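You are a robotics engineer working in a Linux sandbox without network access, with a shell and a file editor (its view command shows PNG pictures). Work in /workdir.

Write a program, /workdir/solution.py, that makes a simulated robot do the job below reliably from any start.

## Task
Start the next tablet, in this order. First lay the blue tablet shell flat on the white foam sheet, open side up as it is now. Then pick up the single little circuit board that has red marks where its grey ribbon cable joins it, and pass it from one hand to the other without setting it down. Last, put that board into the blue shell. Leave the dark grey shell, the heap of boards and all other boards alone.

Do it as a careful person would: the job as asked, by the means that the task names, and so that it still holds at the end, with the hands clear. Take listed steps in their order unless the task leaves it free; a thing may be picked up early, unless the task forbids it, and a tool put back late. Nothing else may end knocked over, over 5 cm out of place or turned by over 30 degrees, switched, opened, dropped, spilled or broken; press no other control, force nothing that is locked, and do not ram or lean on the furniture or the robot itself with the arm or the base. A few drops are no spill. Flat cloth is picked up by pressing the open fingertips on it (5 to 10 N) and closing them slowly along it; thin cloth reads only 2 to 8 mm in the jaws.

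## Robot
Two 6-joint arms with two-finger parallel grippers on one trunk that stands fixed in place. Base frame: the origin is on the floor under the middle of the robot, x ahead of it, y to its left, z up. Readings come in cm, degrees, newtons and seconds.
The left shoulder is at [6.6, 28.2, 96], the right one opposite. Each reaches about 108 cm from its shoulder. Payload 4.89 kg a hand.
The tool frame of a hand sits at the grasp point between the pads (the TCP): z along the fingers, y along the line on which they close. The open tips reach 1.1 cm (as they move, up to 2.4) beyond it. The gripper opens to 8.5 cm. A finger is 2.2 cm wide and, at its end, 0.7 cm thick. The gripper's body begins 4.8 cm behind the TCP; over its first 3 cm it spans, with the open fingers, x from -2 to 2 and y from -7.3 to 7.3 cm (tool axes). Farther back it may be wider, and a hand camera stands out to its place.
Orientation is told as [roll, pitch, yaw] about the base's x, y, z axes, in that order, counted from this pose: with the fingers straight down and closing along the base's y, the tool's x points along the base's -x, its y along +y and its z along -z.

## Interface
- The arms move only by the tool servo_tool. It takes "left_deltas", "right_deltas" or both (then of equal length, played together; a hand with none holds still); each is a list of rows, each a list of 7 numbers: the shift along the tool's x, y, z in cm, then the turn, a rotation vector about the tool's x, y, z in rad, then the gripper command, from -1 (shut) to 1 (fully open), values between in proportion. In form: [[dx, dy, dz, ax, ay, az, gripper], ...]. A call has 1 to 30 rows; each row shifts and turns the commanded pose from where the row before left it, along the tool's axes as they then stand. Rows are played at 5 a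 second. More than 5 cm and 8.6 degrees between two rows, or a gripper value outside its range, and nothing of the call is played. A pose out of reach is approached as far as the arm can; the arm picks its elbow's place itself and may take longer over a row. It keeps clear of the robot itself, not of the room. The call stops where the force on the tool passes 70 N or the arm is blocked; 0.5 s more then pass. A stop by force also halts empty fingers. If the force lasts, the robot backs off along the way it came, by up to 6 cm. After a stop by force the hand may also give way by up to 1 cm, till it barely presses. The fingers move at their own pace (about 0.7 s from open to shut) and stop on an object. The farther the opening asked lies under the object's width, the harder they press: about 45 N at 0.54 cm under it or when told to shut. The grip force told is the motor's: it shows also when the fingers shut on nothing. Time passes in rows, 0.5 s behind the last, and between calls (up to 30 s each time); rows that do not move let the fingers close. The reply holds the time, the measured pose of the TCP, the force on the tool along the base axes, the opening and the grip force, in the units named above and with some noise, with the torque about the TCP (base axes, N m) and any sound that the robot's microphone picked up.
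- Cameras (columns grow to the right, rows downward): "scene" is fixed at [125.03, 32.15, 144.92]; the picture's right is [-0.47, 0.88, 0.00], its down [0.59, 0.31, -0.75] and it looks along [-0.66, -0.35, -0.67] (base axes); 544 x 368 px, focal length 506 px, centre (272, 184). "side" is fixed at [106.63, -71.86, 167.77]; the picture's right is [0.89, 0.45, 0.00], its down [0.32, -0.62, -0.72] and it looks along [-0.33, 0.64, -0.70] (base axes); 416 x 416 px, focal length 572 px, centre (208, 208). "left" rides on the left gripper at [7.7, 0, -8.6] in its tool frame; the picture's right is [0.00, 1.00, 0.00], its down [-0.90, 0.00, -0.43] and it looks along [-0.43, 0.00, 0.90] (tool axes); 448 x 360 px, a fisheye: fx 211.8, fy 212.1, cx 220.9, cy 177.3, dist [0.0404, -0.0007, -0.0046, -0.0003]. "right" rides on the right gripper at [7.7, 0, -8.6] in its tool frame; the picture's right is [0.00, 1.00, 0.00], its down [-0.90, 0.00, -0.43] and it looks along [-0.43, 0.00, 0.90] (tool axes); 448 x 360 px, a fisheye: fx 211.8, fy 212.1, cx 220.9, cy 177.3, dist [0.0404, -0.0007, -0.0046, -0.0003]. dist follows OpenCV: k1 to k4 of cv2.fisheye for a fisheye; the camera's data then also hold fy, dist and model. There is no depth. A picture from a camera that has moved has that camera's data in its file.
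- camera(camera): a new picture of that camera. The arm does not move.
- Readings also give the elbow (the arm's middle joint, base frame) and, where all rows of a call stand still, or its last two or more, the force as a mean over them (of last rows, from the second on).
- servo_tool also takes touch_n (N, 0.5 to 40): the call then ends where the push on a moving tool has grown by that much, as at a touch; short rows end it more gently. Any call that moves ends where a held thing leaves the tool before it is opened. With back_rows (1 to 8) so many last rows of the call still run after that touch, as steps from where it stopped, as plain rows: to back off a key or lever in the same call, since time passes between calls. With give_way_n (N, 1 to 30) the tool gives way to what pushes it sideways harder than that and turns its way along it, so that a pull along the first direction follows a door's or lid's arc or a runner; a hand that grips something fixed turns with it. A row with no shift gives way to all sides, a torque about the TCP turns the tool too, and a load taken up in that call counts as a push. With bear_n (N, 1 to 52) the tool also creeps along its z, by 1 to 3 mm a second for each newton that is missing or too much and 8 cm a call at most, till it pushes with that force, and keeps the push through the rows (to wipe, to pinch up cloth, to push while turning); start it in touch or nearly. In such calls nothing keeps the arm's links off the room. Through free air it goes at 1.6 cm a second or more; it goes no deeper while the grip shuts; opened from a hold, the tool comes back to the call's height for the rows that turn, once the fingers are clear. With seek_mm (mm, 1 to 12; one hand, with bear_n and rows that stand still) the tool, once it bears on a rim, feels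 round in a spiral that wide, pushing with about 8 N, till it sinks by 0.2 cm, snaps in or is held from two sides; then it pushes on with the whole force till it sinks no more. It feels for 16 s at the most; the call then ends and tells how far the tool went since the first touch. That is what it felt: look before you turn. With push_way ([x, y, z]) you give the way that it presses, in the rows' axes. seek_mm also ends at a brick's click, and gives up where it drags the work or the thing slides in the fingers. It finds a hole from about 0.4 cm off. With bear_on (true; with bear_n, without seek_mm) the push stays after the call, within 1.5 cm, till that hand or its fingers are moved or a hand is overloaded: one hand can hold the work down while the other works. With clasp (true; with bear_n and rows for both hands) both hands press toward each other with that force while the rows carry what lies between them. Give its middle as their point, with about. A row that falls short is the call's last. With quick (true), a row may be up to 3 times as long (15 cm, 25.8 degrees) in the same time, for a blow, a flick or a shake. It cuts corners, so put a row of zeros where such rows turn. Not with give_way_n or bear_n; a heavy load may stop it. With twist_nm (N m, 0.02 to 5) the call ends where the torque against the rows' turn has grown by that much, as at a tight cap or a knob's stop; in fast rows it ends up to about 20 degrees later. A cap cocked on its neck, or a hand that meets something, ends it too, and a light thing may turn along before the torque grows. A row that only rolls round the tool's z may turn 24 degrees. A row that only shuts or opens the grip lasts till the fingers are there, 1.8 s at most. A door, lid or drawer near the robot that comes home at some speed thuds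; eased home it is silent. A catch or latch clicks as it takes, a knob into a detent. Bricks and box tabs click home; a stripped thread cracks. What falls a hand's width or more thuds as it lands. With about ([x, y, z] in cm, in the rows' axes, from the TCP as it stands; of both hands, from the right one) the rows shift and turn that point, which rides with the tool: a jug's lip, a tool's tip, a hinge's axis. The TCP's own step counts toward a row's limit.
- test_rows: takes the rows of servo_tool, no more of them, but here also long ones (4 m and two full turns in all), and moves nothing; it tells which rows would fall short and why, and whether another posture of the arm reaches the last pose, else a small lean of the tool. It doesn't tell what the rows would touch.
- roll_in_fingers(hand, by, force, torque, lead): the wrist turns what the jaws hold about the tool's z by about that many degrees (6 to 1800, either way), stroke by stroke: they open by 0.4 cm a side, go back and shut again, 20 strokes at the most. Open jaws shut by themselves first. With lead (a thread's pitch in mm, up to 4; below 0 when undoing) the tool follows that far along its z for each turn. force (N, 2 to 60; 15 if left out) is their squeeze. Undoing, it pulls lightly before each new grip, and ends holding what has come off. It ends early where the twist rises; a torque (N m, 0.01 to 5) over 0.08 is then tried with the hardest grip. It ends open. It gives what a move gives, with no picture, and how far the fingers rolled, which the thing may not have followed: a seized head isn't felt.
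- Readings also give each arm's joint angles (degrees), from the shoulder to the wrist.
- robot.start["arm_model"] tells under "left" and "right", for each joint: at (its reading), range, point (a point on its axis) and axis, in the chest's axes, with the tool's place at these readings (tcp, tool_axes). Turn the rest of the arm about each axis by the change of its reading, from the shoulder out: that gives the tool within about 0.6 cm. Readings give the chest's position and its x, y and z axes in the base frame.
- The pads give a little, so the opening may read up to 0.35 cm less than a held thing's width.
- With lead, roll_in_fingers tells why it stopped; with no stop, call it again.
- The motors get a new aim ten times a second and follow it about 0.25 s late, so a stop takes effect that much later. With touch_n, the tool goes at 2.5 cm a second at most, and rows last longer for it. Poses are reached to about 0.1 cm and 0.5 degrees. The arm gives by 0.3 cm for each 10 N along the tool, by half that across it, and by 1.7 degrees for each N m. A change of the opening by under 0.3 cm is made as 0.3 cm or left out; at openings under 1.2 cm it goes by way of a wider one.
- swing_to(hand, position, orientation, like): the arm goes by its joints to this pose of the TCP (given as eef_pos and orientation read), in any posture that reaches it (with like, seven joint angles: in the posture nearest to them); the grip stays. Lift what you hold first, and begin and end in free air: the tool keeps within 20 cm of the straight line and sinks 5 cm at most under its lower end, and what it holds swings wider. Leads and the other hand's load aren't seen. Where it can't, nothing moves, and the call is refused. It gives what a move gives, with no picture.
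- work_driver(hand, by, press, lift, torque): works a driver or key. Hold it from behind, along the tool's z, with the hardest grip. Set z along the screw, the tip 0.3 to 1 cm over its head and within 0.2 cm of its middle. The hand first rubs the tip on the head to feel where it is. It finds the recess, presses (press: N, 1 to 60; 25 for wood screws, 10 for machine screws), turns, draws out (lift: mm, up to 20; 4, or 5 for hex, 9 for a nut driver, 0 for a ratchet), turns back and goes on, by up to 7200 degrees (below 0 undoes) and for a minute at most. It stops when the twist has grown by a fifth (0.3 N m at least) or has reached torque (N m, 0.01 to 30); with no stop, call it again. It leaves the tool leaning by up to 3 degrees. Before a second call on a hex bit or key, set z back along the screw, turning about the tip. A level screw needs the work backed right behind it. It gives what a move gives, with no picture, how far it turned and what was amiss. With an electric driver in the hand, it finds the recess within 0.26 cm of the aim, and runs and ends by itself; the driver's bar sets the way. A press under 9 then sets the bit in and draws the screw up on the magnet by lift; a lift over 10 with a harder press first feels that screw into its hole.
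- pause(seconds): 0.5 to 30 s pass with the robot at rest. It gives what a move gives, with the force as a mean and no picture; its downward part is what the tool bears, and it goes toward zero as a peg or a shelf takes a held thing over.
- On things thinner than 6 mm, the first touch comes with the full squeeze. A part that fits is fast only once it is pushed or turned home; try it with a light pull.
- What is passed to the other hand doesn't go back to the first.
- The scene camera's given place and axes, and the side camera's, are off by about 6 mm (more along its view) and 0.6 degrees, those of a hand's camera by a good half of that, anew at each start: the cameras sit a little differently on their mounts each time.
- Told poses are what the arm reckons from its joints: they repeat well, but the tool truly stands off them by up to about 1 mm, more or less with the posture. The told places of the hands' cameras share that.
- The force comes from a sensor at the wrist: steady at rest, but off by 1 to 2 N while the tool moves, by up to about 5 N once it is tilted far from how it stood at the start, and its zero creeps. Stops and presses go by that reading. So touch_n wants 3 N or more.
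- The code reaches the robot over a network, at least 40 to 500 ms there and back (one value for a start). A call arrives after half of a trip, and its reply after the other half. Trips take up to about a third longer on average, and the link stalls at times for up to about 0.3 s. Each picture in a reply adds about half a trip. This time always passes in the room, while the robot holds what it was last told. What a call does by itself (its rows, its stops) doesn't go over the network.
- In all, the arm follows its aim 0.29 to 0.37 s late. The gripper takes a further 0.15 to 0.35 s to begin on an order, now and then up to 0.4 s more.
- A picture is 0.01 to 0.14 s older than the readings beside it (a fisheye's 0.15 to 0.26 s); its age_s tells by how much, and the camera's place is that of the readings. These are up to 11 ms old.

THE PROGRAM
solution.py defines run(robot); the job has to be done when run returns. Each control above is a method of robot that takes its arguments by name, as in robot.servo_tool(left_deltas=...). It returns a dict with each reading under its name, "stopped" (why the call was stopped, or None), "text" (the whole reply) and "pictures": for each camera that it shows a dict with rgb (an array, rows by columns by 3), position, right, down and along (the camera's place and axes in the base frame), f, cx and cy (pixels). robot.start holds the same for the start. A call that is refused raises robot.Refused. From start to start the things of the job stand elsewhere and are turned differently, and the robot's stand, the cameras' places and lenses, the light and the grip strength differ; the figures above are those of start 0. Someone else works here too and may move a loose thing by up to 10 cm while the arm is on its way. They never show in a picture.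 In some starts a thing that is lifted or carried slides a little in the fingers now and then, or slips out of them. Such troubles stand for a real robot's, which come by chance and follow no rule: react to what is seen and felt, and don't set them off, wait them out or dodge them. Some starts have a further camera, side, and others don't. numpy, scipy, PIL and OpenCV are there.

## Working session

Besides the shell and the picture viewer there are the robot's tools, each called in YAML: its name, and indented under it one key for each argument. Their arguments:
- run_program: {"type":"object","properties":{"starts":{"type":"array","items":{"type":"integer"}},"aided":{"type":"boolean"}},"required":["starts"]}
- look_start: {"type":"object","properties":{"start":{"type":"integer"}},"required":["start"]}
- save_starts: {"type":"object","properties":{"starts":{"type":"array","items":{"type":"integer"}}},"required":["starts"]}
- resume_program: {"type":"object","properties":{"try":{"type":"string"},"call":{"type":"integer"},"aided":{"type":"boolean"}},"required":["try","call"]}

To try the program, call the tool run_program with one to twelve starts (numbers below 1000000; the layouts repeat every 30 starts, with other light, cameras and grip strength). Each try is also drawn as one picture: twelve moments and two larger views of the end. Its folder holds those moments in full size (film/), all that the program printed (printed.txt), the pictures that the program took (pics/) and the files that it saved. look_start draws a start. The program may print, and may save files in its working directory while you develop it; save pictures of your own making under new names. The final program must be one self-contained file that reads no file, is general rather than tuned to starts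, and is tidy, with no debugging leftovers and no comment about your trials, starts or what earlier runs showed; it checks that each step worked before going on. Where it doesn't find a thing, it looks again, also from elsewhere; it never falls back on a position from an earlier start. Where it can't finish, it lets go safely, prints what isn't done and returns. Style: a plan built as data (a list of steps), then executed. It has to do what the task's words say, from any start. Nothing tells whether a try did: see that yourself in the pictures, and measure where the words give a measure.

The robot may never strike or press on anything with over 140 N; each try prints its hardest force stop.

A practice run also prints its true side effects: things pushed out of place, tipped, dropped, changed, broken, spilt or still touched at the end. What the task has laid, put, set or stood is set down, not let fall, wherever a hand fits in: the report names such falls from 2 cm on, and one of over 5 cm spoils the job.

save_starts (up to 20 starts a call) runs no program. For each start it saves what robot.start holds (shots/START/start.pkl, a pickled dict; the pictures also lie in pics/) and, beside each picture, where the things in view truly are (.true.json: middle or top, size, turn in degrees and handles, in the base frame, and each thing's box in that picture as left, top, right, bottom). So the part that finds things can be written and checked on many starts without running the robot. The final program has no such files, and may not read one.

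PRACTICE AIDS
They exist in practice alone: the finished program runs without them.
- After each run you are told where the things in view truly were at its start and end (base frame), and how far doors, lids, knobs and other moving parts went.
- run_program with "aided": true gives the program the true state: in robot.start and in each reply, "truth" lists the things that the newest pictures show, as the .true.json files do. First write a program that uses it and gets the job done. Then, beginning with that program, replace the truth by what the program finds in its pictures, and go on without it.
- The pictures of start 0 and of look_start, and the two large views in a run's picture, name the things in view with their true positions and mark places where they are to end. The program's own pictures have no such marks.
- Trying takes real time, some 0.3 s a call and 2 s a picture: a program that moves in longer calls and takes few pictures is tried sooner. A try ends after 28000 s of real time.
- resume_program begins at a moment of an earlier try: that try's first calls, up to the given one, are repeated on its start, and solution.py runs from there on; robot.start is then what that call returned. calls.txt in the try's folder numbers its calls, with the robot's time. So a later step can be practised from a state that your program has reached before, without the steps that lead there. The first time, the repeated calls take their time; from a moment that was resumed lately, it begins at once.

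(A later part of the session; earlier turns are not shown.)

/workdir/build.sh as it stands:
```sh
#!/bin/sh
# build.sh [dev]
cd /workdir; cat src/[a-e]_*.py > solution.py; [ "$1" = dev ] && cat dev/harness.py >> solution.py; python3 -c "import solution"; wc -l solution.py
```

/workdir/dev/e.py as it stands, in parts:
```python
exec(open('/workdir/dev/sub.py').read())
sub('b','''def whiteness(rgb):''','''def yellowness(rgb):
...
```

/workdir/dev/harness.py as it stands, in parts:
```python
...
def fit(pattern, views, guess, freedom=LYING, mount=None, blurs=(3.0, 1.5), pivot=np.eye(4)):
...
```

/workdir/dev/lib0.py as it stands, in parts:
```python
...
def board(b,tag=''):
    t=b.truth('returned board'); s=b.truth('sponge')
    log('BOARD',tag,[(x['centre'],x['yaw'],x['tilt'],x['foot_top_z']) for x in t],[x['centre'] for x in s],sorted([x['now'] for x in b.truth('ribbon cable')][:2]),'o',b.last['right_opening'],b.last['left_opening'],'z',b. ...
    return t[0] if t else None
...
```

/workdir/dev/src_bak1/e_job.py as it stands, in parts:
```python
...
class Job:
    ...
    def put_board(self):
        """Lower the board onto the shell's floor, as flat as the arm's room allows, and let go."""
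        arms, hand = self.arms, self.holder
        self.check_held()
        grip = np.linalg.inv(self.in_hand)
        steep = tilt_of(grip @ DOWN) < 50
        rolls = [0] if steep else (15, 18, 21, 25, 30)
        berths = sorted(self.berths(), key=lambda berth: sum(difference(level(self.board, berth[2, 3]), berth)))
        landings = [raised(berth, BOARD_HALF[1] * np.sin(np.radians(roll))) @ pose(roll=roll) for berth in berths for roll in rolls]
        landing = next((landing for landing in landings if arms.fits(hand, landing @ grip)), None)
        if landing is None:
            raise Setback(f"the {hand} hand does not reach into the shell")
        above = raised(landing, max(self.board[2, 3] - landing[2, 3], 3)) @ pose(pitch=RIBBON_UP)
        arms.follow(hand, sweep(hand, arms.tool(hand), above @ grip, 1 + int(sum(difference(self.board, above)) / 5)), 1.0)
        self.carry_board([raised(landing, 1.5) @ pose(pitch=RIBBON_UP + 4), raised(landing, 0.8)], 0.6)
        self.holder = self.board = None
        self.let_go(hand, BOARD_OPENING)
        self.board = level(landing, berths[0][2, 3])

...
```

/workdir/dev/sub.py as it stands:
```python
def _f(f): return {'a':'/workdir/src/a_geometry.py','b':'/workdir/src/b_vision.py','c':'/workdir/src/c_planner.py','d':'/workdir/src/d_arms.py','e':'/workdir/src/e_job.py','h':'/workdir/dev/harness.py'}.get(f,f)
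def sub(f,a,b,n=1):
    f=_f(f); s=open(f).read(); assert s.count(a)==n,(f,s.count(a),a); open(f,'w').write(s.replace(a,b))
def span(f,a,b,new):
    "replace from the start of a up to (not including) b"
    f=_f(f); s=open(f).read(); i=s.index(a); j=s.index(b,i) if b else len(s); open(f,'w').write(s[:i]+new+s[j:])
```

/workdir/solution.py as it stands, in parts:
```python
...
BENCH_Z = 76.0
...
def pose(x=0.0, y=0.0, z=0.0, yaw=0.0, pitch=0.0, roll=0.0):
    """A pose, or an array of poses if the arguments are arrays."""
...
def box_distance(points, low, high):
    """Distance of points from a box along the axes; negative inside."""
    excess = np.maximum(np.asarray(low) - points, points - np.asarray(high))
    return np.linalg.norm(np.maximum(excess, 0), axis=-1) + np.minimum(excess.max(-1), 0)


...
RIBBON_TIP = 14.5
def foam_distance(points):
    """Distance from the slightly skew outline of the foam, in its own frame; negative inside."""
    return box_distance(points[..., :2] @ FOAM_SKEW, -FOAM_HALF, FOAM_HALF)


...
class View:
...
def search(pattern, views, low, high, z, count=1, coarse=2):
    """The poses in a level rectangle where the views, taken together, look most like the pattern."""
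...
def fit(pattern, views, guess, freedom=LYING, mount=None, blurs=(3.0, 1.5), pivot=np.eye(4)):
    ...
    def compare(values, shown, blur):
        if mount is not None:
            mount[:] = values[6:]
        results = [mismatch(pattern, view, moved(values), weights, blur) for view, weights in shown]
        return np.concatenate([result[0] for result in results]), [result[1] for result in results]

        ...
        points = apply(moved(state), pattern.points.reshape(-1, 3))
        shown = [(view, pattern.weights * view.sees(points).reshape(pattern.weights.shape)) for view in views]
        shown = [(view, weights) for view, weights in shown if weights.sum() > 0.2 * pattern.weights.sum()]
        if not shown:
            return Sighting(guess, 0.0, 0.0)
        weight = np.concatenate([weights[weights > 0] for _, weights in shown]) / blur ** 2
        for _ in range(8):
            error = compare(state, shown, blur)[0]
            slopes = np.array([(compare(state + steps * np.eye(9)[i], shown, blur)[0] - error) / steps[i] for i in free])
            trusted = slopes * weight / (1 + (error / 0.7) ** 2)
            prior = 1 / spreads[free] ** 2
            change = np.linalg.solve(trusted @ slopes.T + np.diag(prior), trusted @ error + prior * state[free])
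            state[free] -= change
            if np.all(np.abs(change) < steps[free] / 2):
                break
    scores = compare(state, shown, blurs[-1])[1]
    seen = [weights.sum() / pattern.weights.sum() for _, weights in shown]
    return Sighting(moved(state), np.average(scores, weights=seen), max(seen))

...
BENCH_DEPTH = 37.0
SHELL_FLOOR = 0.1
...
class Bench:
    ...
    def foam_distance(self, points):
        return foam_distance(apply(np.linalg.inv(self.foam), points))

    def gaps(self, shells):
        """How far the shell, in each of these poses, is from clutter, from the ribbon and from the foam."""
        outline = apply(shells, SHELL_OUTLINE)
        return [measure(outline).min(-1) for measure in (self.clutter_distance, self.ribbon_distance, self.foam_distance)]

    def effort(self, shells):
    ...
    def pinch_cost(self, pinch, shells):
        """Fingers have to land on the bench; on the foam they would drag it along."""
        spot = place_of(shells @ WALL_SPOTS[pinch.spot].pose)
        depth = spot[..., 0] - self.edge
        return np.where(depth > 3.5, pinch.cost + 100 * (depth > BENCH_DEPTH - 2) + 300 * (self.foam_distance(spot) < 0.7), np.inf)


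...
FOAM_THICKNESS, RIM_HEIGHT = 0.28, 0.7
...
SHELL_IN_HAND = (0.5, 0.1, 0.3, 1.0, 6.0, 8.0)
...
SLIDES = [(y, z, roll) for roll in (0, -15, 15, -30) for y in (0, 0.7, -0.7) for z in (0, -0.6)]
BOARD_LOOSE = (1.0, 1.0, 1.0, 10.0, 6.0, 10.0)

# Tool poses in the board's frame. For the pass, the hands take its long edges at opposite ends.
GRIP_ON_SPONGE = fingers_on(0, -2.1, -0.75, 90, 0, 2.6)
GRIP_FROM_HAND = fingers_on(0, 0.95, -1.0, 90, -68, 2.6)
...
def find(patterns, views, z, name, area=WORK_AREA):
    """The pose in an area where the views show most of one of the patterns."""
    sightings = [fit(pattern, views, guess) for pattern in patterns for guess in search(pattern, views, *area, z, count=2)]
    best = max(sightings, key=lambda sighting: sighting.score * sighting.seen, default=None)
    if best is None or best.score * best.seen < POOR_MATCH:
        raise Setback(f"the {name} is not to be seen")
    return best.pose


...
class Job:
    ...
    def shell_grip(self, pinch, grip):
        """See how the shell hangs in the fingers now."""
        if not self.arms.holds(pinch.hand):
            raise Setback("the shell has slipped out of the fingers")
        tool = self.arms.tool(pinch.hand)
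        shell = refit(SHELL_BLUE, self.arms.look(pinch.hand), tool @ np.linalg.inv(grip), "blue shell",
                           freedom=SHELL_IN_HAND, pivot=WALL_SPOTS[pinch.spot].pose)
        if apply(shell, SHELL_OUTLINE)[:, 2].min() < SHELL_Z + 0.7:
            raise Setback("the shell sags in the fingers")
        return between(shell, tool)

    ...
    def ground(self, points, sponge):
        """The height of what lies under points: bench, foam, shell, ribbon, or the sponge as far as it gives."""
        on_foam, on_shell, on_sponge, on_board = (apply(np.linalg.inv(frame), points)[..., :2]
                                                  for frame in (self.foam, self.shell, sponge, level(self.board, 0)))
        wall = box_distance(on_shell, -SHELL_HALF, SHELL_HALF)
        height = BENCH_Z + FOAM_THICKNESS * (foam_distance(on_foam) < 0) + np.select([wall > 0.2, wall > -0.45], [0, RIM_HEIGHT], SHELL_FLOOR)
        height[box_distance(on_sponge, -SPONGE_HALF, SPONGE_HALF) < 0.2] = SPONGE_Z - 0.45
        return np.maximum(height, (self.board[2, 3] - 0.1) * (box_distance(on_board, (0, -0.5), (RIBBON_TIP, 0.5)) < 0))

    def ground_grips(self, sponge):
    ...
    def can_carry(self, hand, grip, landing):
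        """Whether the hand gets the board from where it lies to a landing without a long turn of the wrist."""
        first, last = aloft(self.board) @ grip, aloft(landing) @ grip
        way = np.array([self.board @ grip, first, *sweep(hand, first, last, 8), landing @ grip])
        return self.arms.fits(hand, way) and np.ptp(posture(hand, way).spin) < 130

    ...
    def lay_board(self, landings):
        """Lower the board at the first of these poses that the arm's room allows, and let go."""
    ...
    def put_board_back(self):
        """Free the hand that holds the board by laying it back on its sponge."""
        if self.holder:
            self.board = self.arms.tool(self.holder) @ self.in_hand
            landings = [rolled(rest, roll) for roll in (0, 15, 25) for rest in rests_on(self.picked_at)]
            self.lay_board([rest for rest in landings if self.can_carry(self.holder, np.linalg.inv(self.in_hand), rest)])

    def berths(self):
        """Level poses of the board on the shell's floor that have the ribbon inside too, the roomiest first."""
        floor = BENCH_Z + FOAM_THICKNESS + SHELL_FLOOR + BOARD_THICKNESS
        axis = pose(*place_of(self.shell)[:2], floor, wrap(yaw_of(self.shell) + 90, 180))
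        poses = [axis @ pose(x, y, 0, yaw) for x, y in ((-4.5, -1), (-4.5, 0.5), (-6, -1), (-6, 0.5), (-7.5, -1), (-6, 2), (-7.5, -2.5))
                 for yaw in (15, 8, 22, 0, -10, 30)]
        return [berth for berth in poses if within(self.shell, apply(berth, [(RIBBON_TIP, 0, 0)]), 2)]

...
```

```bash
cd /workdir && cp -r src dev/src_bak5 && cat > /tmp/ed.py <<'EOF'
exec(open('/workdir/dev/sub.py').read())
sub('b','''            slopes = np.array([(compare(state + steps * np.eye(9)[i], shown, blur)[0] - error) / steps[i] for i in free])
''','''            slopes = np.array([(compare(state + steps * np.eye(9)[i], shown, blur)[0] - error) / steps[i]
                               for i in free])
''')
sub('c','''        return [measure(outline).min(-1) for measure in (self.clutter_distance, self.ribbon_distance, self.foam_distance)]
''','''        measures = self.clutter_distance, self.ribbon_distance, self.foam_distance
        return [measure(outline).min(-1) for measure in measures]
''')
sub('c','''        return np.where(depth > 3.5, pinch.cost + 100 * (depth > BENCH_DEPTH - 2) + 300 * (self.foam_distance(spot) < 0.7), np.inf)
''','''        cost = pinch.cost + 100 * (depth > BENCH_DEPTH - 2) + 300 * (self.foam_distance(spot) < 0.7)
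        return np.where(depth > 3.5, cost, np.inf)
''')
sub('e','''    sightings = [fit(pattern, views, guess) for pattern in patterns for guess in search(pattern, views, *area, z, count=2)]
''','''    sightings = [fit(pattern, views, guess) for pattern in patterns
                 for guess in search(pattern, views, *area, z, count=2)]
''')
sub('e','''        height = BENCH_Z + FOAM_THICKNESS * (foam_distance(on_foam) < 0) + np.select([wall > 0.2, wall > -0.45], [0, RIM_HEIGHT], SHELL_FLOOR)
''','''        height = BENCH_Z + FOAM_THICKNESS * (foam_distance(on_foam) < 0)
        height += np.select([wall > 0.2, wall > -0.45], [0, RIM_HEIGHT], SHELL_FLOOR)
''')
sub('e','''        return np.maximum(height, (self.board[2, 3] - 0.1) * (box_distance(on_board, (0, -0.5), (RIBBON_TIP, 0.5)) < 0))
''','''        on_ribbon = box_distance(on_board, (0, -0.5), (RIBBON_TIP, 0.5)) < 0
        return np.maximum(height, (self.board[2, 3] - 0.1) * on_ribbon)
''')
sub('e','''            self.lay_board([rest for rest in landings if self.can_carry(self.holder, np.linalg.inv(self.in_hand), rest)])
''','''            grip = np.linalg.inv(self.in_hand)
            self.lay_board([rest for rest in landings if self.can_carry(self.holder, grip, rest)])
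''')
sub('e','''        poses = [axis @ pose(x, y, 0, yaw) for x, y in ((-4.5, -1), (-4.5, 0.5), (-6, -1), (-6, 0.5), (-7.5, -1), (-6, 2), (-7.5, -2.5))
                 for yaw in (15, 8, 22, 0, -10, 30)]
''','''        poses = [axis @ pose(x, y, 0, yaw) for x, y in BERTHS for yaw in (15, 8, 22, 0, -10, 30)]
''')
sub('e','''BOARD_LOOSE = (1.0, 1.0, 1.0, 10.0, 6.0, 10.0)
''','''BOARD_LOOSE = (1.0, 1.0, 1.0, 10.0, 6.0, 10.0)
# Places for the board on the shell's floor, along and across the shell from its middle.
BERTHS = [(-4.5, -1), (-4.5, 0.5), (-6, -1), (-6, 0.5), (-7.5, -1), (-6, 2), (-7.5, -2.5)]
''')
sub('e','''                           freedom=SHELL_IN_HAND''','''                      freedom=SHELL_IN_HAND''')
EOF
python3 /tmp/ed.py && ./build.sh && awk 'length>120 {print FILENAME": "FNR": "length}' solution.py; python3 -m pyflakes solution.py 2>&1 | head; cat dev/x3.py; cat dev/harness.py | head -80
```

```text
1352 solution.py
python3.13: No module named pyflakes
# forced troubles: belief shifts standing for a mover, a post-pass drop, a failed pass, no side camera
_st = {}
def _once(key):
    first = key not in _st; _st[key] = 1; return first
def _mode(job): return int(abs(job.arms.robot.start['left_eef_pos'][0] * 100 + job.arms.robot.start['right_eef_pos'][1] * 137))
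def _patch(word, before):
    global PLAN
    def wrap_(step):
        def act(job):
            before(job); step.act(job)
        return step._replace(act=act)
    PLAN = [wrap_(s) if word in s.name else s for s in PLAN]
def _noside(job): job.arms.fixed_cameras = ['scene']
_patch('find the foam', _noside)
def _shell_moved(job):
    if _once('shell'):
        a = _mode(job) % 4; d = [(0, 7), (6, 3), (2.5, 0), (-3, 5)][a]
        _log('FORCED shell shift', d); job.shell = pose(*d) @ job.shell
_patch('lay the shell', _shell_moved)
def _board_moved(job):
    if _once('board'):
        a = _mode(job) % 3; d = [(0, 7), (-2, 2), (6, 3)][a]
        _log('FORCED board shift', d); job.board = pose(*d) @ job.board
_patch('pick up the board', _board_moved)
def _late(job):
    if _once('late'):
        m = _mode(job) % 5; _log('FORCED late', m)
        if m < 2:
            job.arms.grip('left', 3.6); job.arms.asked['left'] = 4.6; raise Setback('forced drop')
        if m == 2: job.shell = pose(6, -4) @ job.shell
        if m >= 3:
            job.arms.follow('left', [pose(*((-6, 3, 0) if m == 3 else (0, 4, 0))) @ job.arms.tool('left')], 1.0)
            job.arms.grip('left', 3.6); job.arms.asked['left'] = 4.6; raise Setback('forced drop')
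_patch('put the board', _late)


# ======== DEV HARNESS (not part of the final program) ========
import pickle as _pk, time as _tm, traceback as _tb
np.set_printoptions(precision=2, suppress=True, linewidth=220)
_T = {}; _fits = []; _now = [0]
def _log(*a):
    with open('log.txt', 'a') as f: print('%6.1f' % _now[0], *a, file=f)
def _p(P): return np.array([*P[:3, 3], *Rotation.from_matrix(P[:3, :3]).as_euler('xyz', degrees=True)[::-1]])
def _truth(r):
    seen = {}
    for t in r.get('truth', []) or []: seen.setdefault(t['name'], t)
    out = []
    for n, t in seen.items():
        if n in ('tablet shell', 'returned board', 'foam sheet', 'sponge', 'screw shaker', 'wrist strap'):
            k = (t['centre'], t.get('yaw'), t.get('tilt'), t.get('foot_top_z'))
            o = _T.get(n)
            if o is None or k != (o['centre'], o.get('yaw'), o.get('tilt'), o.get('foot_top_z')): out.append('%s%s' % (n.split()[-1 if n != 'foam sheet' else 0], k))
            _T[n] = t
    return ' '.join(out)
class _Robot:
    def __init__(s, r): s.r = r; s.start = dict(r.start); s.start['pictures'] = r.start.get('pictures') or {'scene': 0}; s.Refused = r.Refused; s.n = 0; _log('start', _truth(r.start))
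    def camera(s, **k):
        r = s.r.camera(**k); s.n += 1; _log('#%d cam' % s.n, k['camera'], _truth(r)); return r
    def servo_tool(s, **k):
        r = s.r.servo_tool(**k); s.n += 1; _now[0] = r['time']; h = 'left' if 'left_deltas' in k else 'right'
        _log('#%d' % s.n, h, len(k[h + '_deltas']), {a: b for a, b in k.items() if 'deltas' not in a} or '', r[h + '_eef_pos'], r[h + '_orientation'], 'F', r[h + '_wrist_force'], 'o', r[h + '_opening'], (r['stopped'] or '')[:50], _truth(r), *[l for l in r['text'].split('\n') if 'sound' in l or 'heard' in l])
        return r
_fit = fit
def fit(pattern, views, guess, freedom=LYING, mount=None, blurs=(3.0, 1.5), pivot=np.eye(4)):
    r = _fit(pattern, views, guess, freedom, mount, blurs, pivot)
    name = [n for n, v in globals().items() if v is pattern][0]
    t = _T.get({'SH': 'tablet shell', 'FO': 'foam sheet', 'SP': 'sponge'}.get(name[:2], 'returned board'))
    e = '' if t is None else np.array([*(r.pose[:3, 3] - t['centre']), wrap(yaw_of(r.pose) - (t.get('yaw') or 0)), tilt_of(r.pose) - (t.get('tilt') or 0)])
    if len(blurs) != 2:
        _log('  fit', name, len(views), _p(r.pose), 'score %.2f seen %.2f' % (r.score, r.seen), 'ERR', e, '' if mount is None else ('mount', mount))
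    if len(blurs) != 2: _fits.append((name, [(v.lens, v.tool, v.opening, None if v.mount is None else v.mount.copy()) for v in views], guess, freedom, mount is not None, blurs, t, r.pose, r.score, _now[0]))
    return r
_marked = marked_board
def marked_board(views, spot, heights, *a):
    r = _marked(views, spot, heights, *a); t = _T.get('returned board')
    _log('  marked', len(views), _p(r.pose), '%.2f' % r.score, '' if not t else ('ERR', r.pose[:3, 3] - t['centre'], t.get('tilt'))); return r
_grasp = Job.grasp_board
def _g(job, hand, grip, on_ground):
    _log('  GRASP', hand, on_ground, job.failed_grips, 'w', width_in(grip), 'bite %.2f' % bite(grip), 'up', -grip[:3, 2]); return _grasp(job, hand, grip, on_ground)
Job.grasp_board = _g
_plan = plan_leg
def plan_leg(bench, shell, obstacles, mishaps):
    cv2.imwrite('clutter%d.png' % _now[0], np.uint8(np.clip(bench.clutter[::-1, ::-1] * 40 + 100, 0, 255)))
    l = _plan(bench, shell, obstacles, mishaps); g = bench.gaps(shell_poses(l.path))
    _log('  LEG', l.pinch.hand, 'spot', l.pinch.spot, 'lean %.0f' % (180 - tilt_of(l.pinch.tool)), l.path[0], l.path[-1], 'edge', bench.edge, 'clut %.1f' % g[0].min()); return l
def _wrap(step):
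    def act(job):
        _log('=== ', step.name)
        try: step.act(job)
        except Exception as e: _log('!!! ', repr(e)); raise
    return step._replace(act=act)
PLAN = [_wrap(s) for s in PLAN]
_run = run
def run(robot):
    try: _run(_Robot(robot))
    except Exception: _log(_tb.format_exc()); raise
    finally:
        with open('fits.pkl', 'wb') as f: _pk.dump(_fits, f)
```

run_program:
  starts: [130,131,132,133,134,135,136,137,138,139,140,141]

```text
start 130: the program ran to its end; ended at 209 s after 85 calls; force stops 0; side effects: none; picture: runs/022_start130/film.png
truly, at the start (base frame, cm): tablet shell middle [79.2, 16.1, 76.4], turned -82.0 degrees; foam sheet middle [97.1, -8.3, 76.0], its own corners [[81.8, 1.4, 76.1], [83.9, -17.3, 76.1], [112.4, -18.0, 75.8], [110.3, 0.8, 75.8]], 100% lying open; returned board middle [72.0, -11.0, 79.4], turned 90.0 degrees; ribbon cable middle [72.0, -6.4, 79.2], turned to 2.0 degrees (shut 0.0, open 120.0); sponge middle [72.0, -11.0, 77.6]; earth cord middle [70.8, -19.7, 76.2]; ribbon cable middle [72.0, 0.1, 78.5], turned to 8.3 degrees (shut 0.0, open 120.0); strap snap middle [80.2, -18.2, 77.0], turned 134.0 degrees; screw shaker middle [69.0, 33.5, 77.5], turned -70.0 degrees; wrist strap middle [82.8, -20.9, 77.1], its own corners [[80.4, -18.7, 76.1], [80.7, -18.4, 76.1], [80.7, -18.4, 78.2], [80.5, -18.7, 78.2]], 17% lying open; ribbon cable middle [80.4, -33.8, 77.5], turned to -8.6 degrees (shut 0.0, open 120.0); steel bracket middle [74.9, -47.4, 96.6], turned -115.0 degrees; ribbon cable middle [78.6, -35.8, 76.1], turned to -0.9 degrees (shut 0.0, open 120.0); ribbon cable middle [77.4, -37.6, 76.7], turned to -0.7 degrees (shut 0.0, open 120.0); emergency stop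 middle [93.1, 41.5, 84.6], slid to 0.0 (shut 0.0, open 0.6); ribbon cable middle [81.9, -33.9, 76.2], turned to 0.5 degrees (shut 0.0, open 120.0)
truly, at the end (base frame, cm): tablet shell middle [96.9, -8.3, 76.5], turned -90.0 degrees; foam sheet middle [97.1, -8.3, 76.0], its own corners [[81.8, 1.4, 76.1], [83.9, -17.3, 76.1], [112.4, -18.0, 75.8], [110.3, 0.8, 75.8]], 100% lying open; returned board middle [92.7, -9.6, 76.5], turned 16.0 degrees; screw shaker middle [69.0, 33.5, 77.5], turned -70.0 degrees; earth cord middle [70.8, -19.7, 76.2]; sponge middle [72.0, -11.3, 77.6]; cover tray middle [74.0, -58.2, 94.4], turned 91.0 degrees; ribbon cable middle [77.4, -37.6, 76.7], turned to -0.7 degrees (shut 0.0, open 120.0); ribbon cable middle [77.2, -38.6, 76.1], turned to -0.4 degrees (shut 0.0, open 120.0); ribbon cable middle [80.4, -33.8, 77.5], turned to -8.6 degrees (shut 0.0, open 120.0); ribbon cable middle [78.6, -35.8, 76.1], turned to -0.9 degrees (shut 0.0, open 120.0); strap snap middle [80.2, -18.2, 77.0], turned 134.0 degrees; ribbon cable middle [79.1, -37.9, 76.8], turned to -3.1 degrees (shut 0.0, open 120.0); ribbon cable middle [78.7, -38.8, 76.8], turned to -2.8 degrees (shut 0.0, open 120.0); ribbon cable middle [80.2, -38.4, 77.0], turned to 0.9 degrees (shut 0.0, open 120.0); ribbon cable middle [80.7, -38.2, 77.3], turned to 0.8 degrees (shut 0.0, open 120.0)
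truly, parts that move: ribbon cable turns from 0 (shut) to 120 (open) degrees: 2 at the start, 2 to 2 on the way, 2 at the end; ribbon cable turns from 0 (shut) to 120 (open) degrees: 8.3 at the start, 8.3 to 8.7 on the way, 8.7 at the end; ribbon cable turns from 0 (shut) to 120 (open) degrees: -8.6 at the start, -8.6 to -8.6 on the way, -8.6 at the end; ribbon cable turns from 0 (shut) to 120 (open) degrees: -0.9 at the start, -0.9 to -0.9 on the way, -0.9 at the end; ribbon cable turns from 0 (shut) to 120 (open) degrees: -0.7 at the start, -0.7 to -0.7 on the way, -0.7 at the end; emergency stop slides from 0 (shut) to 6 (open) mm: 0 at the start, 0 to 0 on the way, 0 at the end; ribbon cable turns from 0 (shut) to 120 (open) degrees: 0.5 at the start, 0.5 to 0.5 on the way, 0.5 at the end; belt stop button slides from 0 (shut) to 4 (open) mm: -0 at the start, -0 to -0 on the way, -0 at the end
Done: the shell lies on the foam, and the board, passed from hand to hand, lies in the shell.

start 131: the program ran to its end; ended at 349 s after 158 calls; force stops 0; side effects: none; picture: runs/022_start131/film.png
truly, at the start (base frame, cm): tablet shell middle [71.3, 3.3, 76.4], turned 176.0 degrees; foam sheet middle [97.1, -13.3, 76.0], its own corners [[81.8, -3.6, 76.1], [83.9, -22.3, 76.1], [112.4, -22.9, 75.8], [110.3, -4.2, 75.8]], 100% lying open; returned board middle [72.0, -16.0, 79.4], turned 90.0 degrees; screw shaker middle [69.0, 28.5, 77.5], turned -70.0 degrees; emergency stop middle [93.1, 36.5, 84.6], slid to 0.0 (shut 0.0, open 0.6); belt stop button middle [92.5, 44.7, 82.2], slid to -0.0 (shut 0.0, open 0.4); belt start button middle [92.5, 49.7, 82.2], slid to -0.0 (shut 0.0, open 0.4); steel bracket middle [74.9, -52.4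, 96.6], turned -115.0 degrees; belt speed dial middle [98.9, 43.5, 82.5], turned to 0.0 degrees (shut 0.0, open 90.0); tweezer leg middle [71.5, -57.4, 96.9], turned to -0.0 degrees (shut 0.0, open 3.0); earth cord middle [70.8, -24.7, 76.2]; tweezers middle [71.8, -57.3, 96.9], turned -56.0 degrees; belt mains switch middle [98.9, 49.7, 82.5], turned to 90.0 degrees (shut 0.0, open 90.0); sponge middle [72.0, -16.0, 77.6]; ribbon cable middle [72.0, -11.4, 79.2], turned to 2.0 degrees (shut 0.0, open 120.0); strap snap middle [80.2, -23.1, 77.0], turned 134.0 degrees
truly, at the end (base frame, cm): tablet shell middle [97.2, -13.1, 76.5], turned -90.0 degrees; foam sheet middle [97.1, -13.2, 76.0], its own corners [[81.9, -3.6, 76.1], [83.9, -22.3, 76.1], [112.4, -22.9, 75.8], [110.3, -4.2, 75.8]], 100% lying open; returned board middle [92.9, -14.1, 76.5], turned 15.0 degrees; screw shaker middle [69.0, 28.5, 77.5], turned -70.0 degrees; earth cord middle [70.8, -24.7, 76.2]; sponge middle [72.0, -15.7, 77.6]; steel bracket middle [74.9, -52.4, 96.6], turned -115.0 degrees; tweezer leg middle [71.5, -57.4, 96.9], turned to -0.0 degrees (shut 0.0, open 3.0); tweezers middle [71.8, -57.3, 96.9], turned -56.0 degrees; strap snap middle [80.2, -23.1, 77.0], turned 134.0 degrees; ribbon cable middle [77.4, -42.6, 76.7], turned to -0.7 degrees (shut 0.0, open 120.0); ribbon cable middle [80.4, -38.8, 77.5], turned to -8.6 degrees (shut 0.0, open 120.0); wrist strap middle [82.8, -25.9, 77.1], its own corners [[80.5, -23.6, 76.1], [80.7, -23.4, 76.1], [80.7, -23.4, 78.2], [80.5, -23.7, 78.2]], 17% lying open; ribbon cable middle [78.7, -40.8, 76.1], turned to -0.9 degrees (shut 0.0, open 120.0); ribbon cable middle [77.2, -43.6, 76.1], turned to -0.4 degrees (shut 0.0, open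 120.0); ribbon cable middle [79.1, -42.8, 76.8], turned to -3.1 degrees (shut 0.0, open 120.0)
truly, parts that move: emergency stop slides from 0 (shut) to 6 (open) mm: 0 at the start, 0 to 0 on the way, 0 at the end; belt stop button slides from 0 (shut) to 4 (open) mm: -0 at the start, -0 to -0 on the way, -0 at the end; belt start button slides from 0 (shut) to 4 (open) mm: -0 at the start, -0 to -0 on the way, -0 at the end; belt speed dial turns from 0 (shut) to 90 (open) degrees: 0 at the start, 0 to 0 on the way, 0 at the end; tweezer leg turns from 0 (shut) to 3 (open) degrees: -0 at the start, -0 to -0 on the way, -0 at the end; belt mains switch turns from 0 (shut) to 90 (open) degrees: 90 at the start, 90 to 90 on the way, 90 at the end; ribbon cable turns from 0 (shut) to 120 (open) degrees: 2 at the start, 2 to 8.3 on the way, 2 at the end; ribbon cable turns from 0 (shut) to 120 (open) degrees: 2 at the start, 2 to 2 on the way, 2 at the end
Trying to lay the shell on the foam: the right arm stopped: stopped in row 19 (right hand): the held thing left the tool; the commanded pose is now the measured one.
Trying to lay the shell on the foam: the left arm stopped: stopped in row 6 (left hand): the held thing left the tool; the commanded pose is now the measured one.
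Trying to lay the shell on the foam: the left arm stopped: stopped in row 7 (left hand): the held thing left the tool; the commanded pose is now the measured one.
Done: the shell lies on the foam, and the board, passed from hand to hand, lies in the shell.

start 132: the program ran to its end; ended at 186 s after 86 calls; force stops 0; side effects: none; picture: runs/022_start132/film.png
truly, at the start (base frame, cm): tablet shell middle [64.7, 5.1, 76.4], turned 157.0 degrees; foam sheet middle [92.1, -13.3, 76.0], its own corners [[76.8, -3.6, 76.1], [78.9, -22.3, 76.1], [107.4, -23.0, 75.8], [105.3, -4.2, 75.8]], 100% lying open; returned board middle [67.0, -16.0, 79.4], turned 90.0 degrees; ribbon cable middle [67.0, -11.4, 79.2], turned to 2.0 degrees (shut 0.0, open 120.0); sponge middle [67.0, -16.0, 77.6]; screw shaker middle [64.0, 28.5, 77.5], turned -70.0 degrees; earth cord middle [65.8, -24.7, 76.2]; strap snap middle [75.2, -23.2, 77.0], turned 134.0 degrees; ribbon cable middle [67.0, -4.9, 78.5], turned to 8.3 degrees (shut 0.0, open 120.0); wrist strap middle [77.8, -25.9, 77.1], its own corners [[75.4, -23.7, 76.1], [75.7, -23.4, 76.1], [75.7, -23.4, 78.2], [75.5, -23.7, 78.2]], 17% lying open; steel bracket middle [69.9, -52.4, 96.6], turned -115.0 degrees; ribbon cable middle [75.4, -38.8, 77.5], turned to -8.6 degrees (shut 0.0, open 120.0); ribbon cable middle [73.6, -40.8, 76.1], turned to -0.9 degrees (shut 0.0, open 120.0); ribbon cable middle [72.4, -42.6, 76.7], turned to -0.7 degrees (shut 0.0, open 120.0); ribbon cable middle [76.9, -38.9, 76.2], turned to 0.5 degrees (shut 0.0, open 120.0); charging board middle [80.1, -35.6, 76.3], turned -135.0 degrees
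truly, at the end (base frame, cm): tablet shell middle [92.1, -12.9, 76.5], turned 90.0 degrees; foam sheet middle [92.1, -13.3, 76.0], its own corners [[76.8, -3.6, 76.1], [78.9, -22.3, 76.1], [107.4, -22.9, 75.8], [105.3, -4.2, 75.8]], 100% lying open; returned board middle [87.4, -14.1, 76.5], turned 16.0 degrees; screw shaker middle [64.0, 28.5, 77.5], turned -70.0 degrees; earth cord middle [65.8, -24.7, 76.2]; sponge middle [67.0, -16.3, 77.6]; tweezer leg middle [66.5, -57.4, 96.9], turned to -0.0 degrees (shut 0.0, open 3.0); tweezers middle [66.8, -57.4, 96.9], turned -56.0 degrees; strap snap middle [75.2, -23.2, 77.0], turned 134.0 degrees; wrist strap middle [77.8, -25.9, 77.1], its own corners [[75.4, -23.7, 76.1], [75.7, -23.4, 76.1], [75.7, -23.4, 78.2], [75.5, -23.7, 78.2]], 17% lying open; ribbon cable middle [75.4, -38.8, 77.5], turned to -8.6 degrees (shut 0.0, open 120.0); ribbon cable middle [72.4, -42.6, 76.7], turned to -0.7 degrees (shut 0.0, open 120.0); ribbon cable middle [73.6, -40.8, 76.1], turned to -0.9 degrees (shut 0.0, open 120.0); ribbon cable middle [72.2, -43.6, 76.1], turned to -0.4 degrees (shut 0.0, open 120.0); ribbon cable middle [74.1, -42.9, 76.8], turned to -3.1 degrees (shut 0.0, open 120.0); ribbon cable middle [73.7, -43.8, 76.8], turned to -2.8 degrees (shut 0.0, open 120.0)
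truly, parts that move: ribbon cable turns from 0 (shut) to 120 (open) degrees: 2 at the start, 2 to 2 on the way, 2 at the end; ribbon cable turns from 0 (shut) to 120 (open) degrees: 8.3 at the start, 8.3 to 8.7 on the way, 8.7 at the end; ribbon cable turns from 0 (shut) to 120 (open) degrees: -8.6 at the start, -8.6 to -8.6 on the way, -8.6 at the end; ribbon cable turns from 0 (shut) to 120 (open) degrees: -0.9 at the start, -0.9 to -0.9 on the way, -0.9 at the end; ribbon cable turns from 0 (shut) to 120 (open) degrees: -0.7 at the start, -0.7 to -0.7 on the way, -0.7 at the end; ribbon cable turns from 0 (shut) to 120 (open) degrees: 0.5 at the start, 0.5 to 0.5 on the way, 0.5 at the end; tweezer leg turns from 0 (shut) to 3 (open) degrees: -0 at the start, -0 to -0 on the way, -0 at the end; emergency stop slides from 0 (shut) to 6 (open) mm: 0 at the start, 0 to 0 on the way, 0 at the end
Done: the shell lies on the foam, and the board, passed from hand to hand, lies in the shell.

start 133: the program ran to its end; ended at 189 s after 86 calls; force stops 0; side effects: none; picture: runs/022_start133/film.png
truly, at the start (base frame, cm): tablet shell middle [77.4, 9.4, 76.4], turned -87.0 degrees; foam sheet middle [102.1, -8.3, 76.0], its own corners [[86.8, 1.4, 76.1], [88.9, -17.3, 76.1], [117.4, -18.0, 75.8], [115.3, 0.8, 75.8]], 100% lying open; returned board middle [77.0, -11.0, 79.4], turned 90.0 degrees; screw shaker middle [74.0, 33.5, 77.5], turned -70.0 degrees; earth cord middle [75.8, -19.7, 76.2]; tweezers middle [76.8, -52.4, 96.9], turned -56.0 degrees; sponge middle [77.0, -11.0, 77.6]; ribbon cable middle [77.0, -6.4, 79.2], turned to 2.0 degrees (shut 0.0, open 120.0); ribbon cable middle [77.0, 0.1, 78.5], turned to 8.3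 degrees (shut 0.0, open 120.0); emergency stop middle [98.1, 41.5, 84.6], slid to 0.0 (shut 0.0, open 0.6)
truly, at the end (base frame, cm): tablet shell middle [102.1, -8.3, 76.5], turned -89.0 degrees; foam sheet middle [102.1, -8.3, 76.0], its own corners [[86.8, 1.4, 76.1], [88.9, -17.3, 76.1], [117.4, -18.0, 75.8], [115.3, 0.8, 75.8]], 100% lying open; returned board middle [96.2, -9.4, 76.5], turned 23.0 degrees; screw shaker middle [74.0, 33.5, 77.5], turned -70.0 degrees; tweezers middle [76.8, -52.4, 96.9], turned -56.0 degrees; earth cord middle [75.8, -19.7, 76.2]; sponge middle [77.0, -10.7, 77.6]; cover tray middle [79.0, -58.2, 94.4], turned 91.0 degrees
truly, parts that move: ribbon cable turns from 0 (shut) to 120 (open) degrees: 2 at the start, 2 to 2 on the way, 2 at the end; ribbon cable turns from 0 (shut) to 120 (open) degrees: 8.3 at the start, 8.3 to 8.7 on the way, 8.7 at the end; emergency stop slides from 0 (shut) to 6 (open) mm: 0 at the start, 0 to 0 on the way, 0 at the end; ribbon cable turns from 0 (shut) to 120 (open) degrees: 2 at the start, 2 to 2 on the way, 2 at the end; ribbon cable turns from 0 (shut) to 120 (open) degrees: -8.6 at the start, -8.6 to -8.6 on the way, -8.6 at the end; ribbon cable turns from 0 (shut) to 120 (open) degrees: 0.5 at the start, 0.5 to 0.5 on the way, 0.5 at the end; ribbon cable turns from 0 (shut) to 120 (open) degrees: -0.2 at the start, -0.2 to -0.2 on the way, -0.2 at the end; ribbon cable turns from 0 (shut) to 120 (open) degrees: -0.9 at the start, -0.9 to -0.9 on the way, -0.9 at the end
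Done: the shell lies on the foam, and the board, passed from hand to hand, lies in the shell.

start 134: the program ran to its end; ended at 190 s after 86 calls; force stops 0; side effects: none; picture: runs/022_start134/film.png
truly, at the start (base frame, cm): tablet shell middle [64.3, 9.4, 76.4], turned -15.0 degrees; foam sheet middle [92.1, -8.3, 76.0], its own corners [[76.8, 1.4, 76.1], [78.9, -17.3, 76.1], [107.4, -18.0, 75.8], [105.3, 0.8, 75.8]], 100% lying open; returned board middle [67.0, -11.0, 79.4], turned 90.0 degrees; ribbon cable middle [67.0, -6.4, 79.2], turned to 2.0 degrees (shut 0.0, open 120.0); sponge middle [67.0, -11.0, 77.6]; earth cord middle [65.8, -19.7, 76.2]; ribbon cable middle [67.0, 0.1, 78.5], turned to 8.3 degrees (shut 0.0, open 120.0); screw shaker middle [64.0, 33.5, 77.5], turned -70.0 degrees; strap snap middle [75.2, -18.2, 77.0], turned 134.0 degrees; emergency stop middle [88.1, 41.5, 84.6], slid to 0.0 (shut 0.0, open 0.6); wrist strap middle [77.8, -20.9, 77.1], its own corners [[75.4, -18.7, 76.1], [75.7, -18.4, 76.1], [75.7, -18.4, 78.2], [75.5, -18.7, 78.2]], 17% lying open; steel bracket middle [69.9, -47.4, 96.6], turned -115.0 degrees; belt stop button middle [87.5, 49.7, 82.2], slid to -0.0 (shut 0.0, open 0.4); ribbon cable middle [75.4, -33.8, 77.5], turned to -8.6 degrees (shut 0.0, open 120.0); ribbon cable middle [73.6, -35.8, 76.1], turned to -0.9 degrees (shut 0.0, open 120.0); ribbon cable middle [72.4, -37.6, 76.7], turned to -0.7 degrees (shut 0.0, open 120.0)
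truly, at the end (base frame, cm): tablet shell middle [92.0, -8.3, 76.5], turned -90.0 degrees; foam sheet middle [92.1, -8.3, 76.0], its own corners [[76.9, 1.4, 76.1], [78.9, -17.3, 76.1], [107.4, -18.0, 75.8], [105.4, 0.8, 75.8]], 100% lying open; returned board middle [87.7, -9.5, 76.5], turned 14.0 degrees; tweezer leg middle [66.5, -52.4, 96.9], turned to -0.0 degrees (shut 0.0, open 3.0); screw shaker middle [64.0, 33.5, 77.5], turned -70.0 degrees; tweezers middle [66.8, -52.4, 96.9], turned -56.0 degrees; earth cord middle [65.8, -19.7, 76.2]; sponge middle [67.0, -11.3, 77.6]; ribbon cable middle [72.4, -37.6, 76.7], turned to -0.7 degrees (shut 0.0, open 120.0); ribbon cable middle [75.4, -33.8, 77.5], turned to -8.6 degrees (shut 0.0, open 120.0); cover tray middle [69.0, -58.2, 94.4], turned 91.0 degrees; strap snap middle [75.2, -18.2, 77.0], turned 134.0 degrees; ribbon cable middle [72.2, -38.6, 76.1], turned to -0.4 degrees (shut 0.0, open 120.0); ribbon cable middle [73.6, -35.8, 76.1], turned to -0.9 degrees (shut 0.0, open 120.0); ribbon cable middle [74.1, -37.9, 76.8], turned to -3.1 degrees (shut 0.0, open 120.0); ribbon cable middle [73.7, -38.8, 76.8], turned to -2.8 degrees (shut 0.0, open 120.0)
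truly, parts that move: ribbon cable turns from 0 (shut) to 120 (open) degrees: 2 at the start, 2 to 2 on the way, 2 at the end; ribbon cable turns from 0 (shut) to 120 (open) degrees: 8.3 at the start, 8.3 to 8.8 on the way, 8.8 at the end; emergency stop slides from 0 (shut) to 6 (open) mm: 0 at the start, 0 to 0 on the way, 0 at the end; belt stop button slides from 0 (shut) to 4 (open) mm: -0 at the start, -0 to -0 on the way, -0 at the end; ribbon cable turns from 0 (shut) to 120 (open) degrees: -8.6 at the start, -8.6 to -8.6 on the way, -8.6 at the end; ribbon cable turns from 0 (shut) to 120 (open) degrees: -0.9 at the start, -0.9 to -0.9 on the way, -0.9 at the end; ribbon cable turns from 0 (shut) to 120 (open) degrees: -0.7 at the start, -0.7 to -0.7 on the way, -0.7 at the end; tweezer leg turns from 0 (shut) to 3 (open) degrees: -0 at the start, -0 to -0 on the way, -0 at the end
Done: the shell lies on the foam, and the board, passed from hand to hand, lies in the shell.

start 135: the program ran to its end; ended at 197 s after 85 calls; force stops 0; side effects: none; picture: runs/022_start135/film.png
truly, at the start (base frame, cm): tablet shell middle [80.6, 15.6, 76.4], turned 91.0 degrees; foam sheet middle [102.1, -8.3, 76.0], its own corners [[86.8, 1.4, 76.1], [88.9, -17.3, 76.1], [117.4, -18.0, 75.8], [115.3, 0.8, 75.8]], 100% lying open; returned board middle [77.0, -11.0, 79.4], turned 90.0 degrees; screw shaker middle [74.0, 33.5, 77.5], turned -70.0 degrees; earth cord middle [75.8, -19.7, 76.2]; ribbon cable middle [77.0, -6.4, 79.2], turned to 2.0 degrees (shut 0.0, open 120.0); sponge middle [77.0, -11.0, 77.6]; ribbon cable middle [77.0, 0.1, 78.5], turned to 8.3 degrees (shut 0.0, open 120.0); emergency stop middle [98.1, 41.5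, 84.6], slid to 0.0 (shut 0.0, open 0.6); belt stop button middle [97.5, 49.7, 82.2], slid to -0.0 (shut 0.0, open 0.4); strap snap middle [85.2, -18.2, 77.0], turned 134.0 degrees; tweezer leg middle [76.5, -52.4, 96.9], turned to -0.0 degrees (shut 0.0, open 3.0); belt start button middle [97.5, 54.7, 82.2], slid to -0.0 (shut 0.0, open 0.4); tweezers middle [76.8, -52.4, 96.9], turned -56.0 degrees; wrist strap middle [87.8, -20.9, 77.1], its own corners [[85.4, -18.7, 76.1], [85.7, -18.4, 76.1], [85.7, -18.4, 78.2], [85.5, -18.7, 78.2]], 17% lying open
truly, at the end (base frame, cm): tablet shell middle [102.1, -8.3, 76.5], turned 90.0 degrees; foam sheet middle [102.1, -8.3, 76.0], its own corners [[86.8, 1.4, 76.1], [88.9, -17.3, 76.1], [117.4, -18.0, 75.8], [115.3, 0.8, 75.8]], 100% lying open; returned board middle [95.9, -9.4, 76.6], turned 23.0 degrees; screw shaker middle [74.0, 33.5, 77.5], turned -70.0 degrees; tweezers middle [76.8, -52.4, 96.9], turned -56.0 degrees; earth cord middle [75.8, -19.7, 76.2]; sponge middle [77.0, -11.1, 77.6]; cover tray middle [79.0, -58.2, 94.4], turned 91.0 degrees
truly, parts that move: ribbon cable turns from 0 (shut) to 120 (open) degrees: 2 at the start, 2 to 2.1 on the way, 2.1 at the end; ribbon cable turns from 0 (shut) to 120 (open) degrees: 8.3 at the start, 8.3 to 8.8 on the way, 8.8 at the end; emergency stop slides from 0 (shut) to 6 (open) mm: 0 at the start, 0 to 0 on the way, 0 at the end; belt stop button slides from 0 (shut) to 4 (open) mm: -0 at the start, -0 to -0 on the way, -0 at the end; tweezer leg turns from 0 (shut) to 3 (open) degrees: -0 at the start, -0 to -0 on the way, -0 at the end; belt start button slides from 0 (shut) to 4 (open) mm: -0 at the start, -0 to -0 on the way, -0 at the end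; ribbon cable turns from 0 (shut) to 120 (open) degrees: 2 at the start, 2 to 2 on the way, 2 at the end; ribbon cable turns from 0 (shut) to 120 (open) degrees: -8.6 at the start, -8.6 to -8.6 on the way, -8.6 at the end
Done: the shell lies on the foam, and the board, passed from hand to hand, lies in the shell.

start 136: the program ran to its end; ended at 211 s after 86 calls; force stops 0; side effects: none; picture: runs/022_start136/film.png
truly, at the start (base frame, cm): tablet shell middle [63.4, 17.5, 76.4], turned 88.0 degrees; foam sheet middle [92.1, -3.3, 76.0], its own corners [[76.8, 6.4, 76.1], [78.9, -12.3, 76.1], [107.4, -13.0, 75.8], [105.3, 5.8, 75.8]], 100% lying open; returned board middle [67.0, -6.0, 79.4], turned 90.0 degrees; steel bracket middle [69.9, -42.4, 96.6], turned -115.0 degrees; screw shaker middle [64.0, 38.5, 77.5], turned -70.0 degrees; earth cord middle [65.8, -14.7, 76.2]; sponge middle [67.0, -6.0, 77.6]; ribbon cable middle [67.0, -1.4, 79.2], turned to 2.0 degrees (shut 0.0, open 120.0); tweezer leg middle [66.5, -47.4, 96.9], turned to -0.0 degrees (shut 0.0, open 3.0); strap snap middle [75.2, -13.2, 77.0], turned 134.0 degrees; tweezers middle [66.8, -47.4, 96.9], turned -56.0 degrees; wrist strap middle [77.8, -15.9, 77.1], its own corners [[75.4, -13.7, 76.1], [75.7, -13.4, 76.1], [75.7, -13.4, 78.2], [75.5, -13.7, 78.2]], 17% lying open; ribbon cable middle [75.4, -28.8, 77.5], turned to -8.6 degrees (shut 0.0, open 120.0); ribbon cable middle [67.0, 5.1, 78.5], turned to 8.3 degrees (shut 0.0, open 120.0); ribbon cable middle [72.4, -32.6, 76.7], turned to -0.7 degrees (shut 0.0, open 120.0); ribbon cable middle [73.6, -30.8, 76.1], turned to -0.9 degrees (shut 0.0, open 120.0)
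truly, at the end (base frame, cm): tablet shell middle [92.1, -2.9, 76.5], turned 90.0 degrees; foam sheet middle [92.1, -3.3, 76.0], its own corners [[76.9, 6.4, 76.1], [78.9, -12.3, 76.1], [107.4, -13.0, 75.8], [105.3, 5.8, 75.8]], 100% lying open; returned board middle [87.8, -4.1, 76.5], turned 15.0 degrees; steel bracket middle [69.9, -42.4, 96.6], turned -115.0 degrees; tweezer leg middle [66.5, -47.4, 96.9], turned to -0.0 degrees (shut 0.0, open 3.0); tweezers middle [66.8, -47.4, 96.9], turned -56.0 degrees; screw shaker middle [64.0, 38.5, 77.5], turned -70.0 degrees; cover tray middle [69.0, -53.2, 94.4], turned 91.0 degrees; earth cord middle [65.8, -14.7, 76.2]; foam tray middle [69.4, -53.6, 90.3], turned -89.0 degrees; ribbon cable middle [72.4, -32.6, 76.7], turned to -0.7 degrees (shut 0.0, open 120.0); ribbon cable middle [72.2, -33.6, 76.1], turned to -0.4 degrees (shut 0.0, open 120.0); ribbon cable middle [75.4, -28.8, 77.5], turned to -8.6 degrees (shut 0.0, open 120.0); ribbon cable middle [73.7, -33.8, 76.8], turned to -2.8 degrees (shut 0.0, open 120.0); ribbon cable middle [73.6, -30.8, 76.1], turned to -0.9 degrees (shut 0.0, open 120.0); ribbon cable middle [74.1, -32.9, 76.8], turned to -3.1 degrees (shut 0.0, open 120.0)
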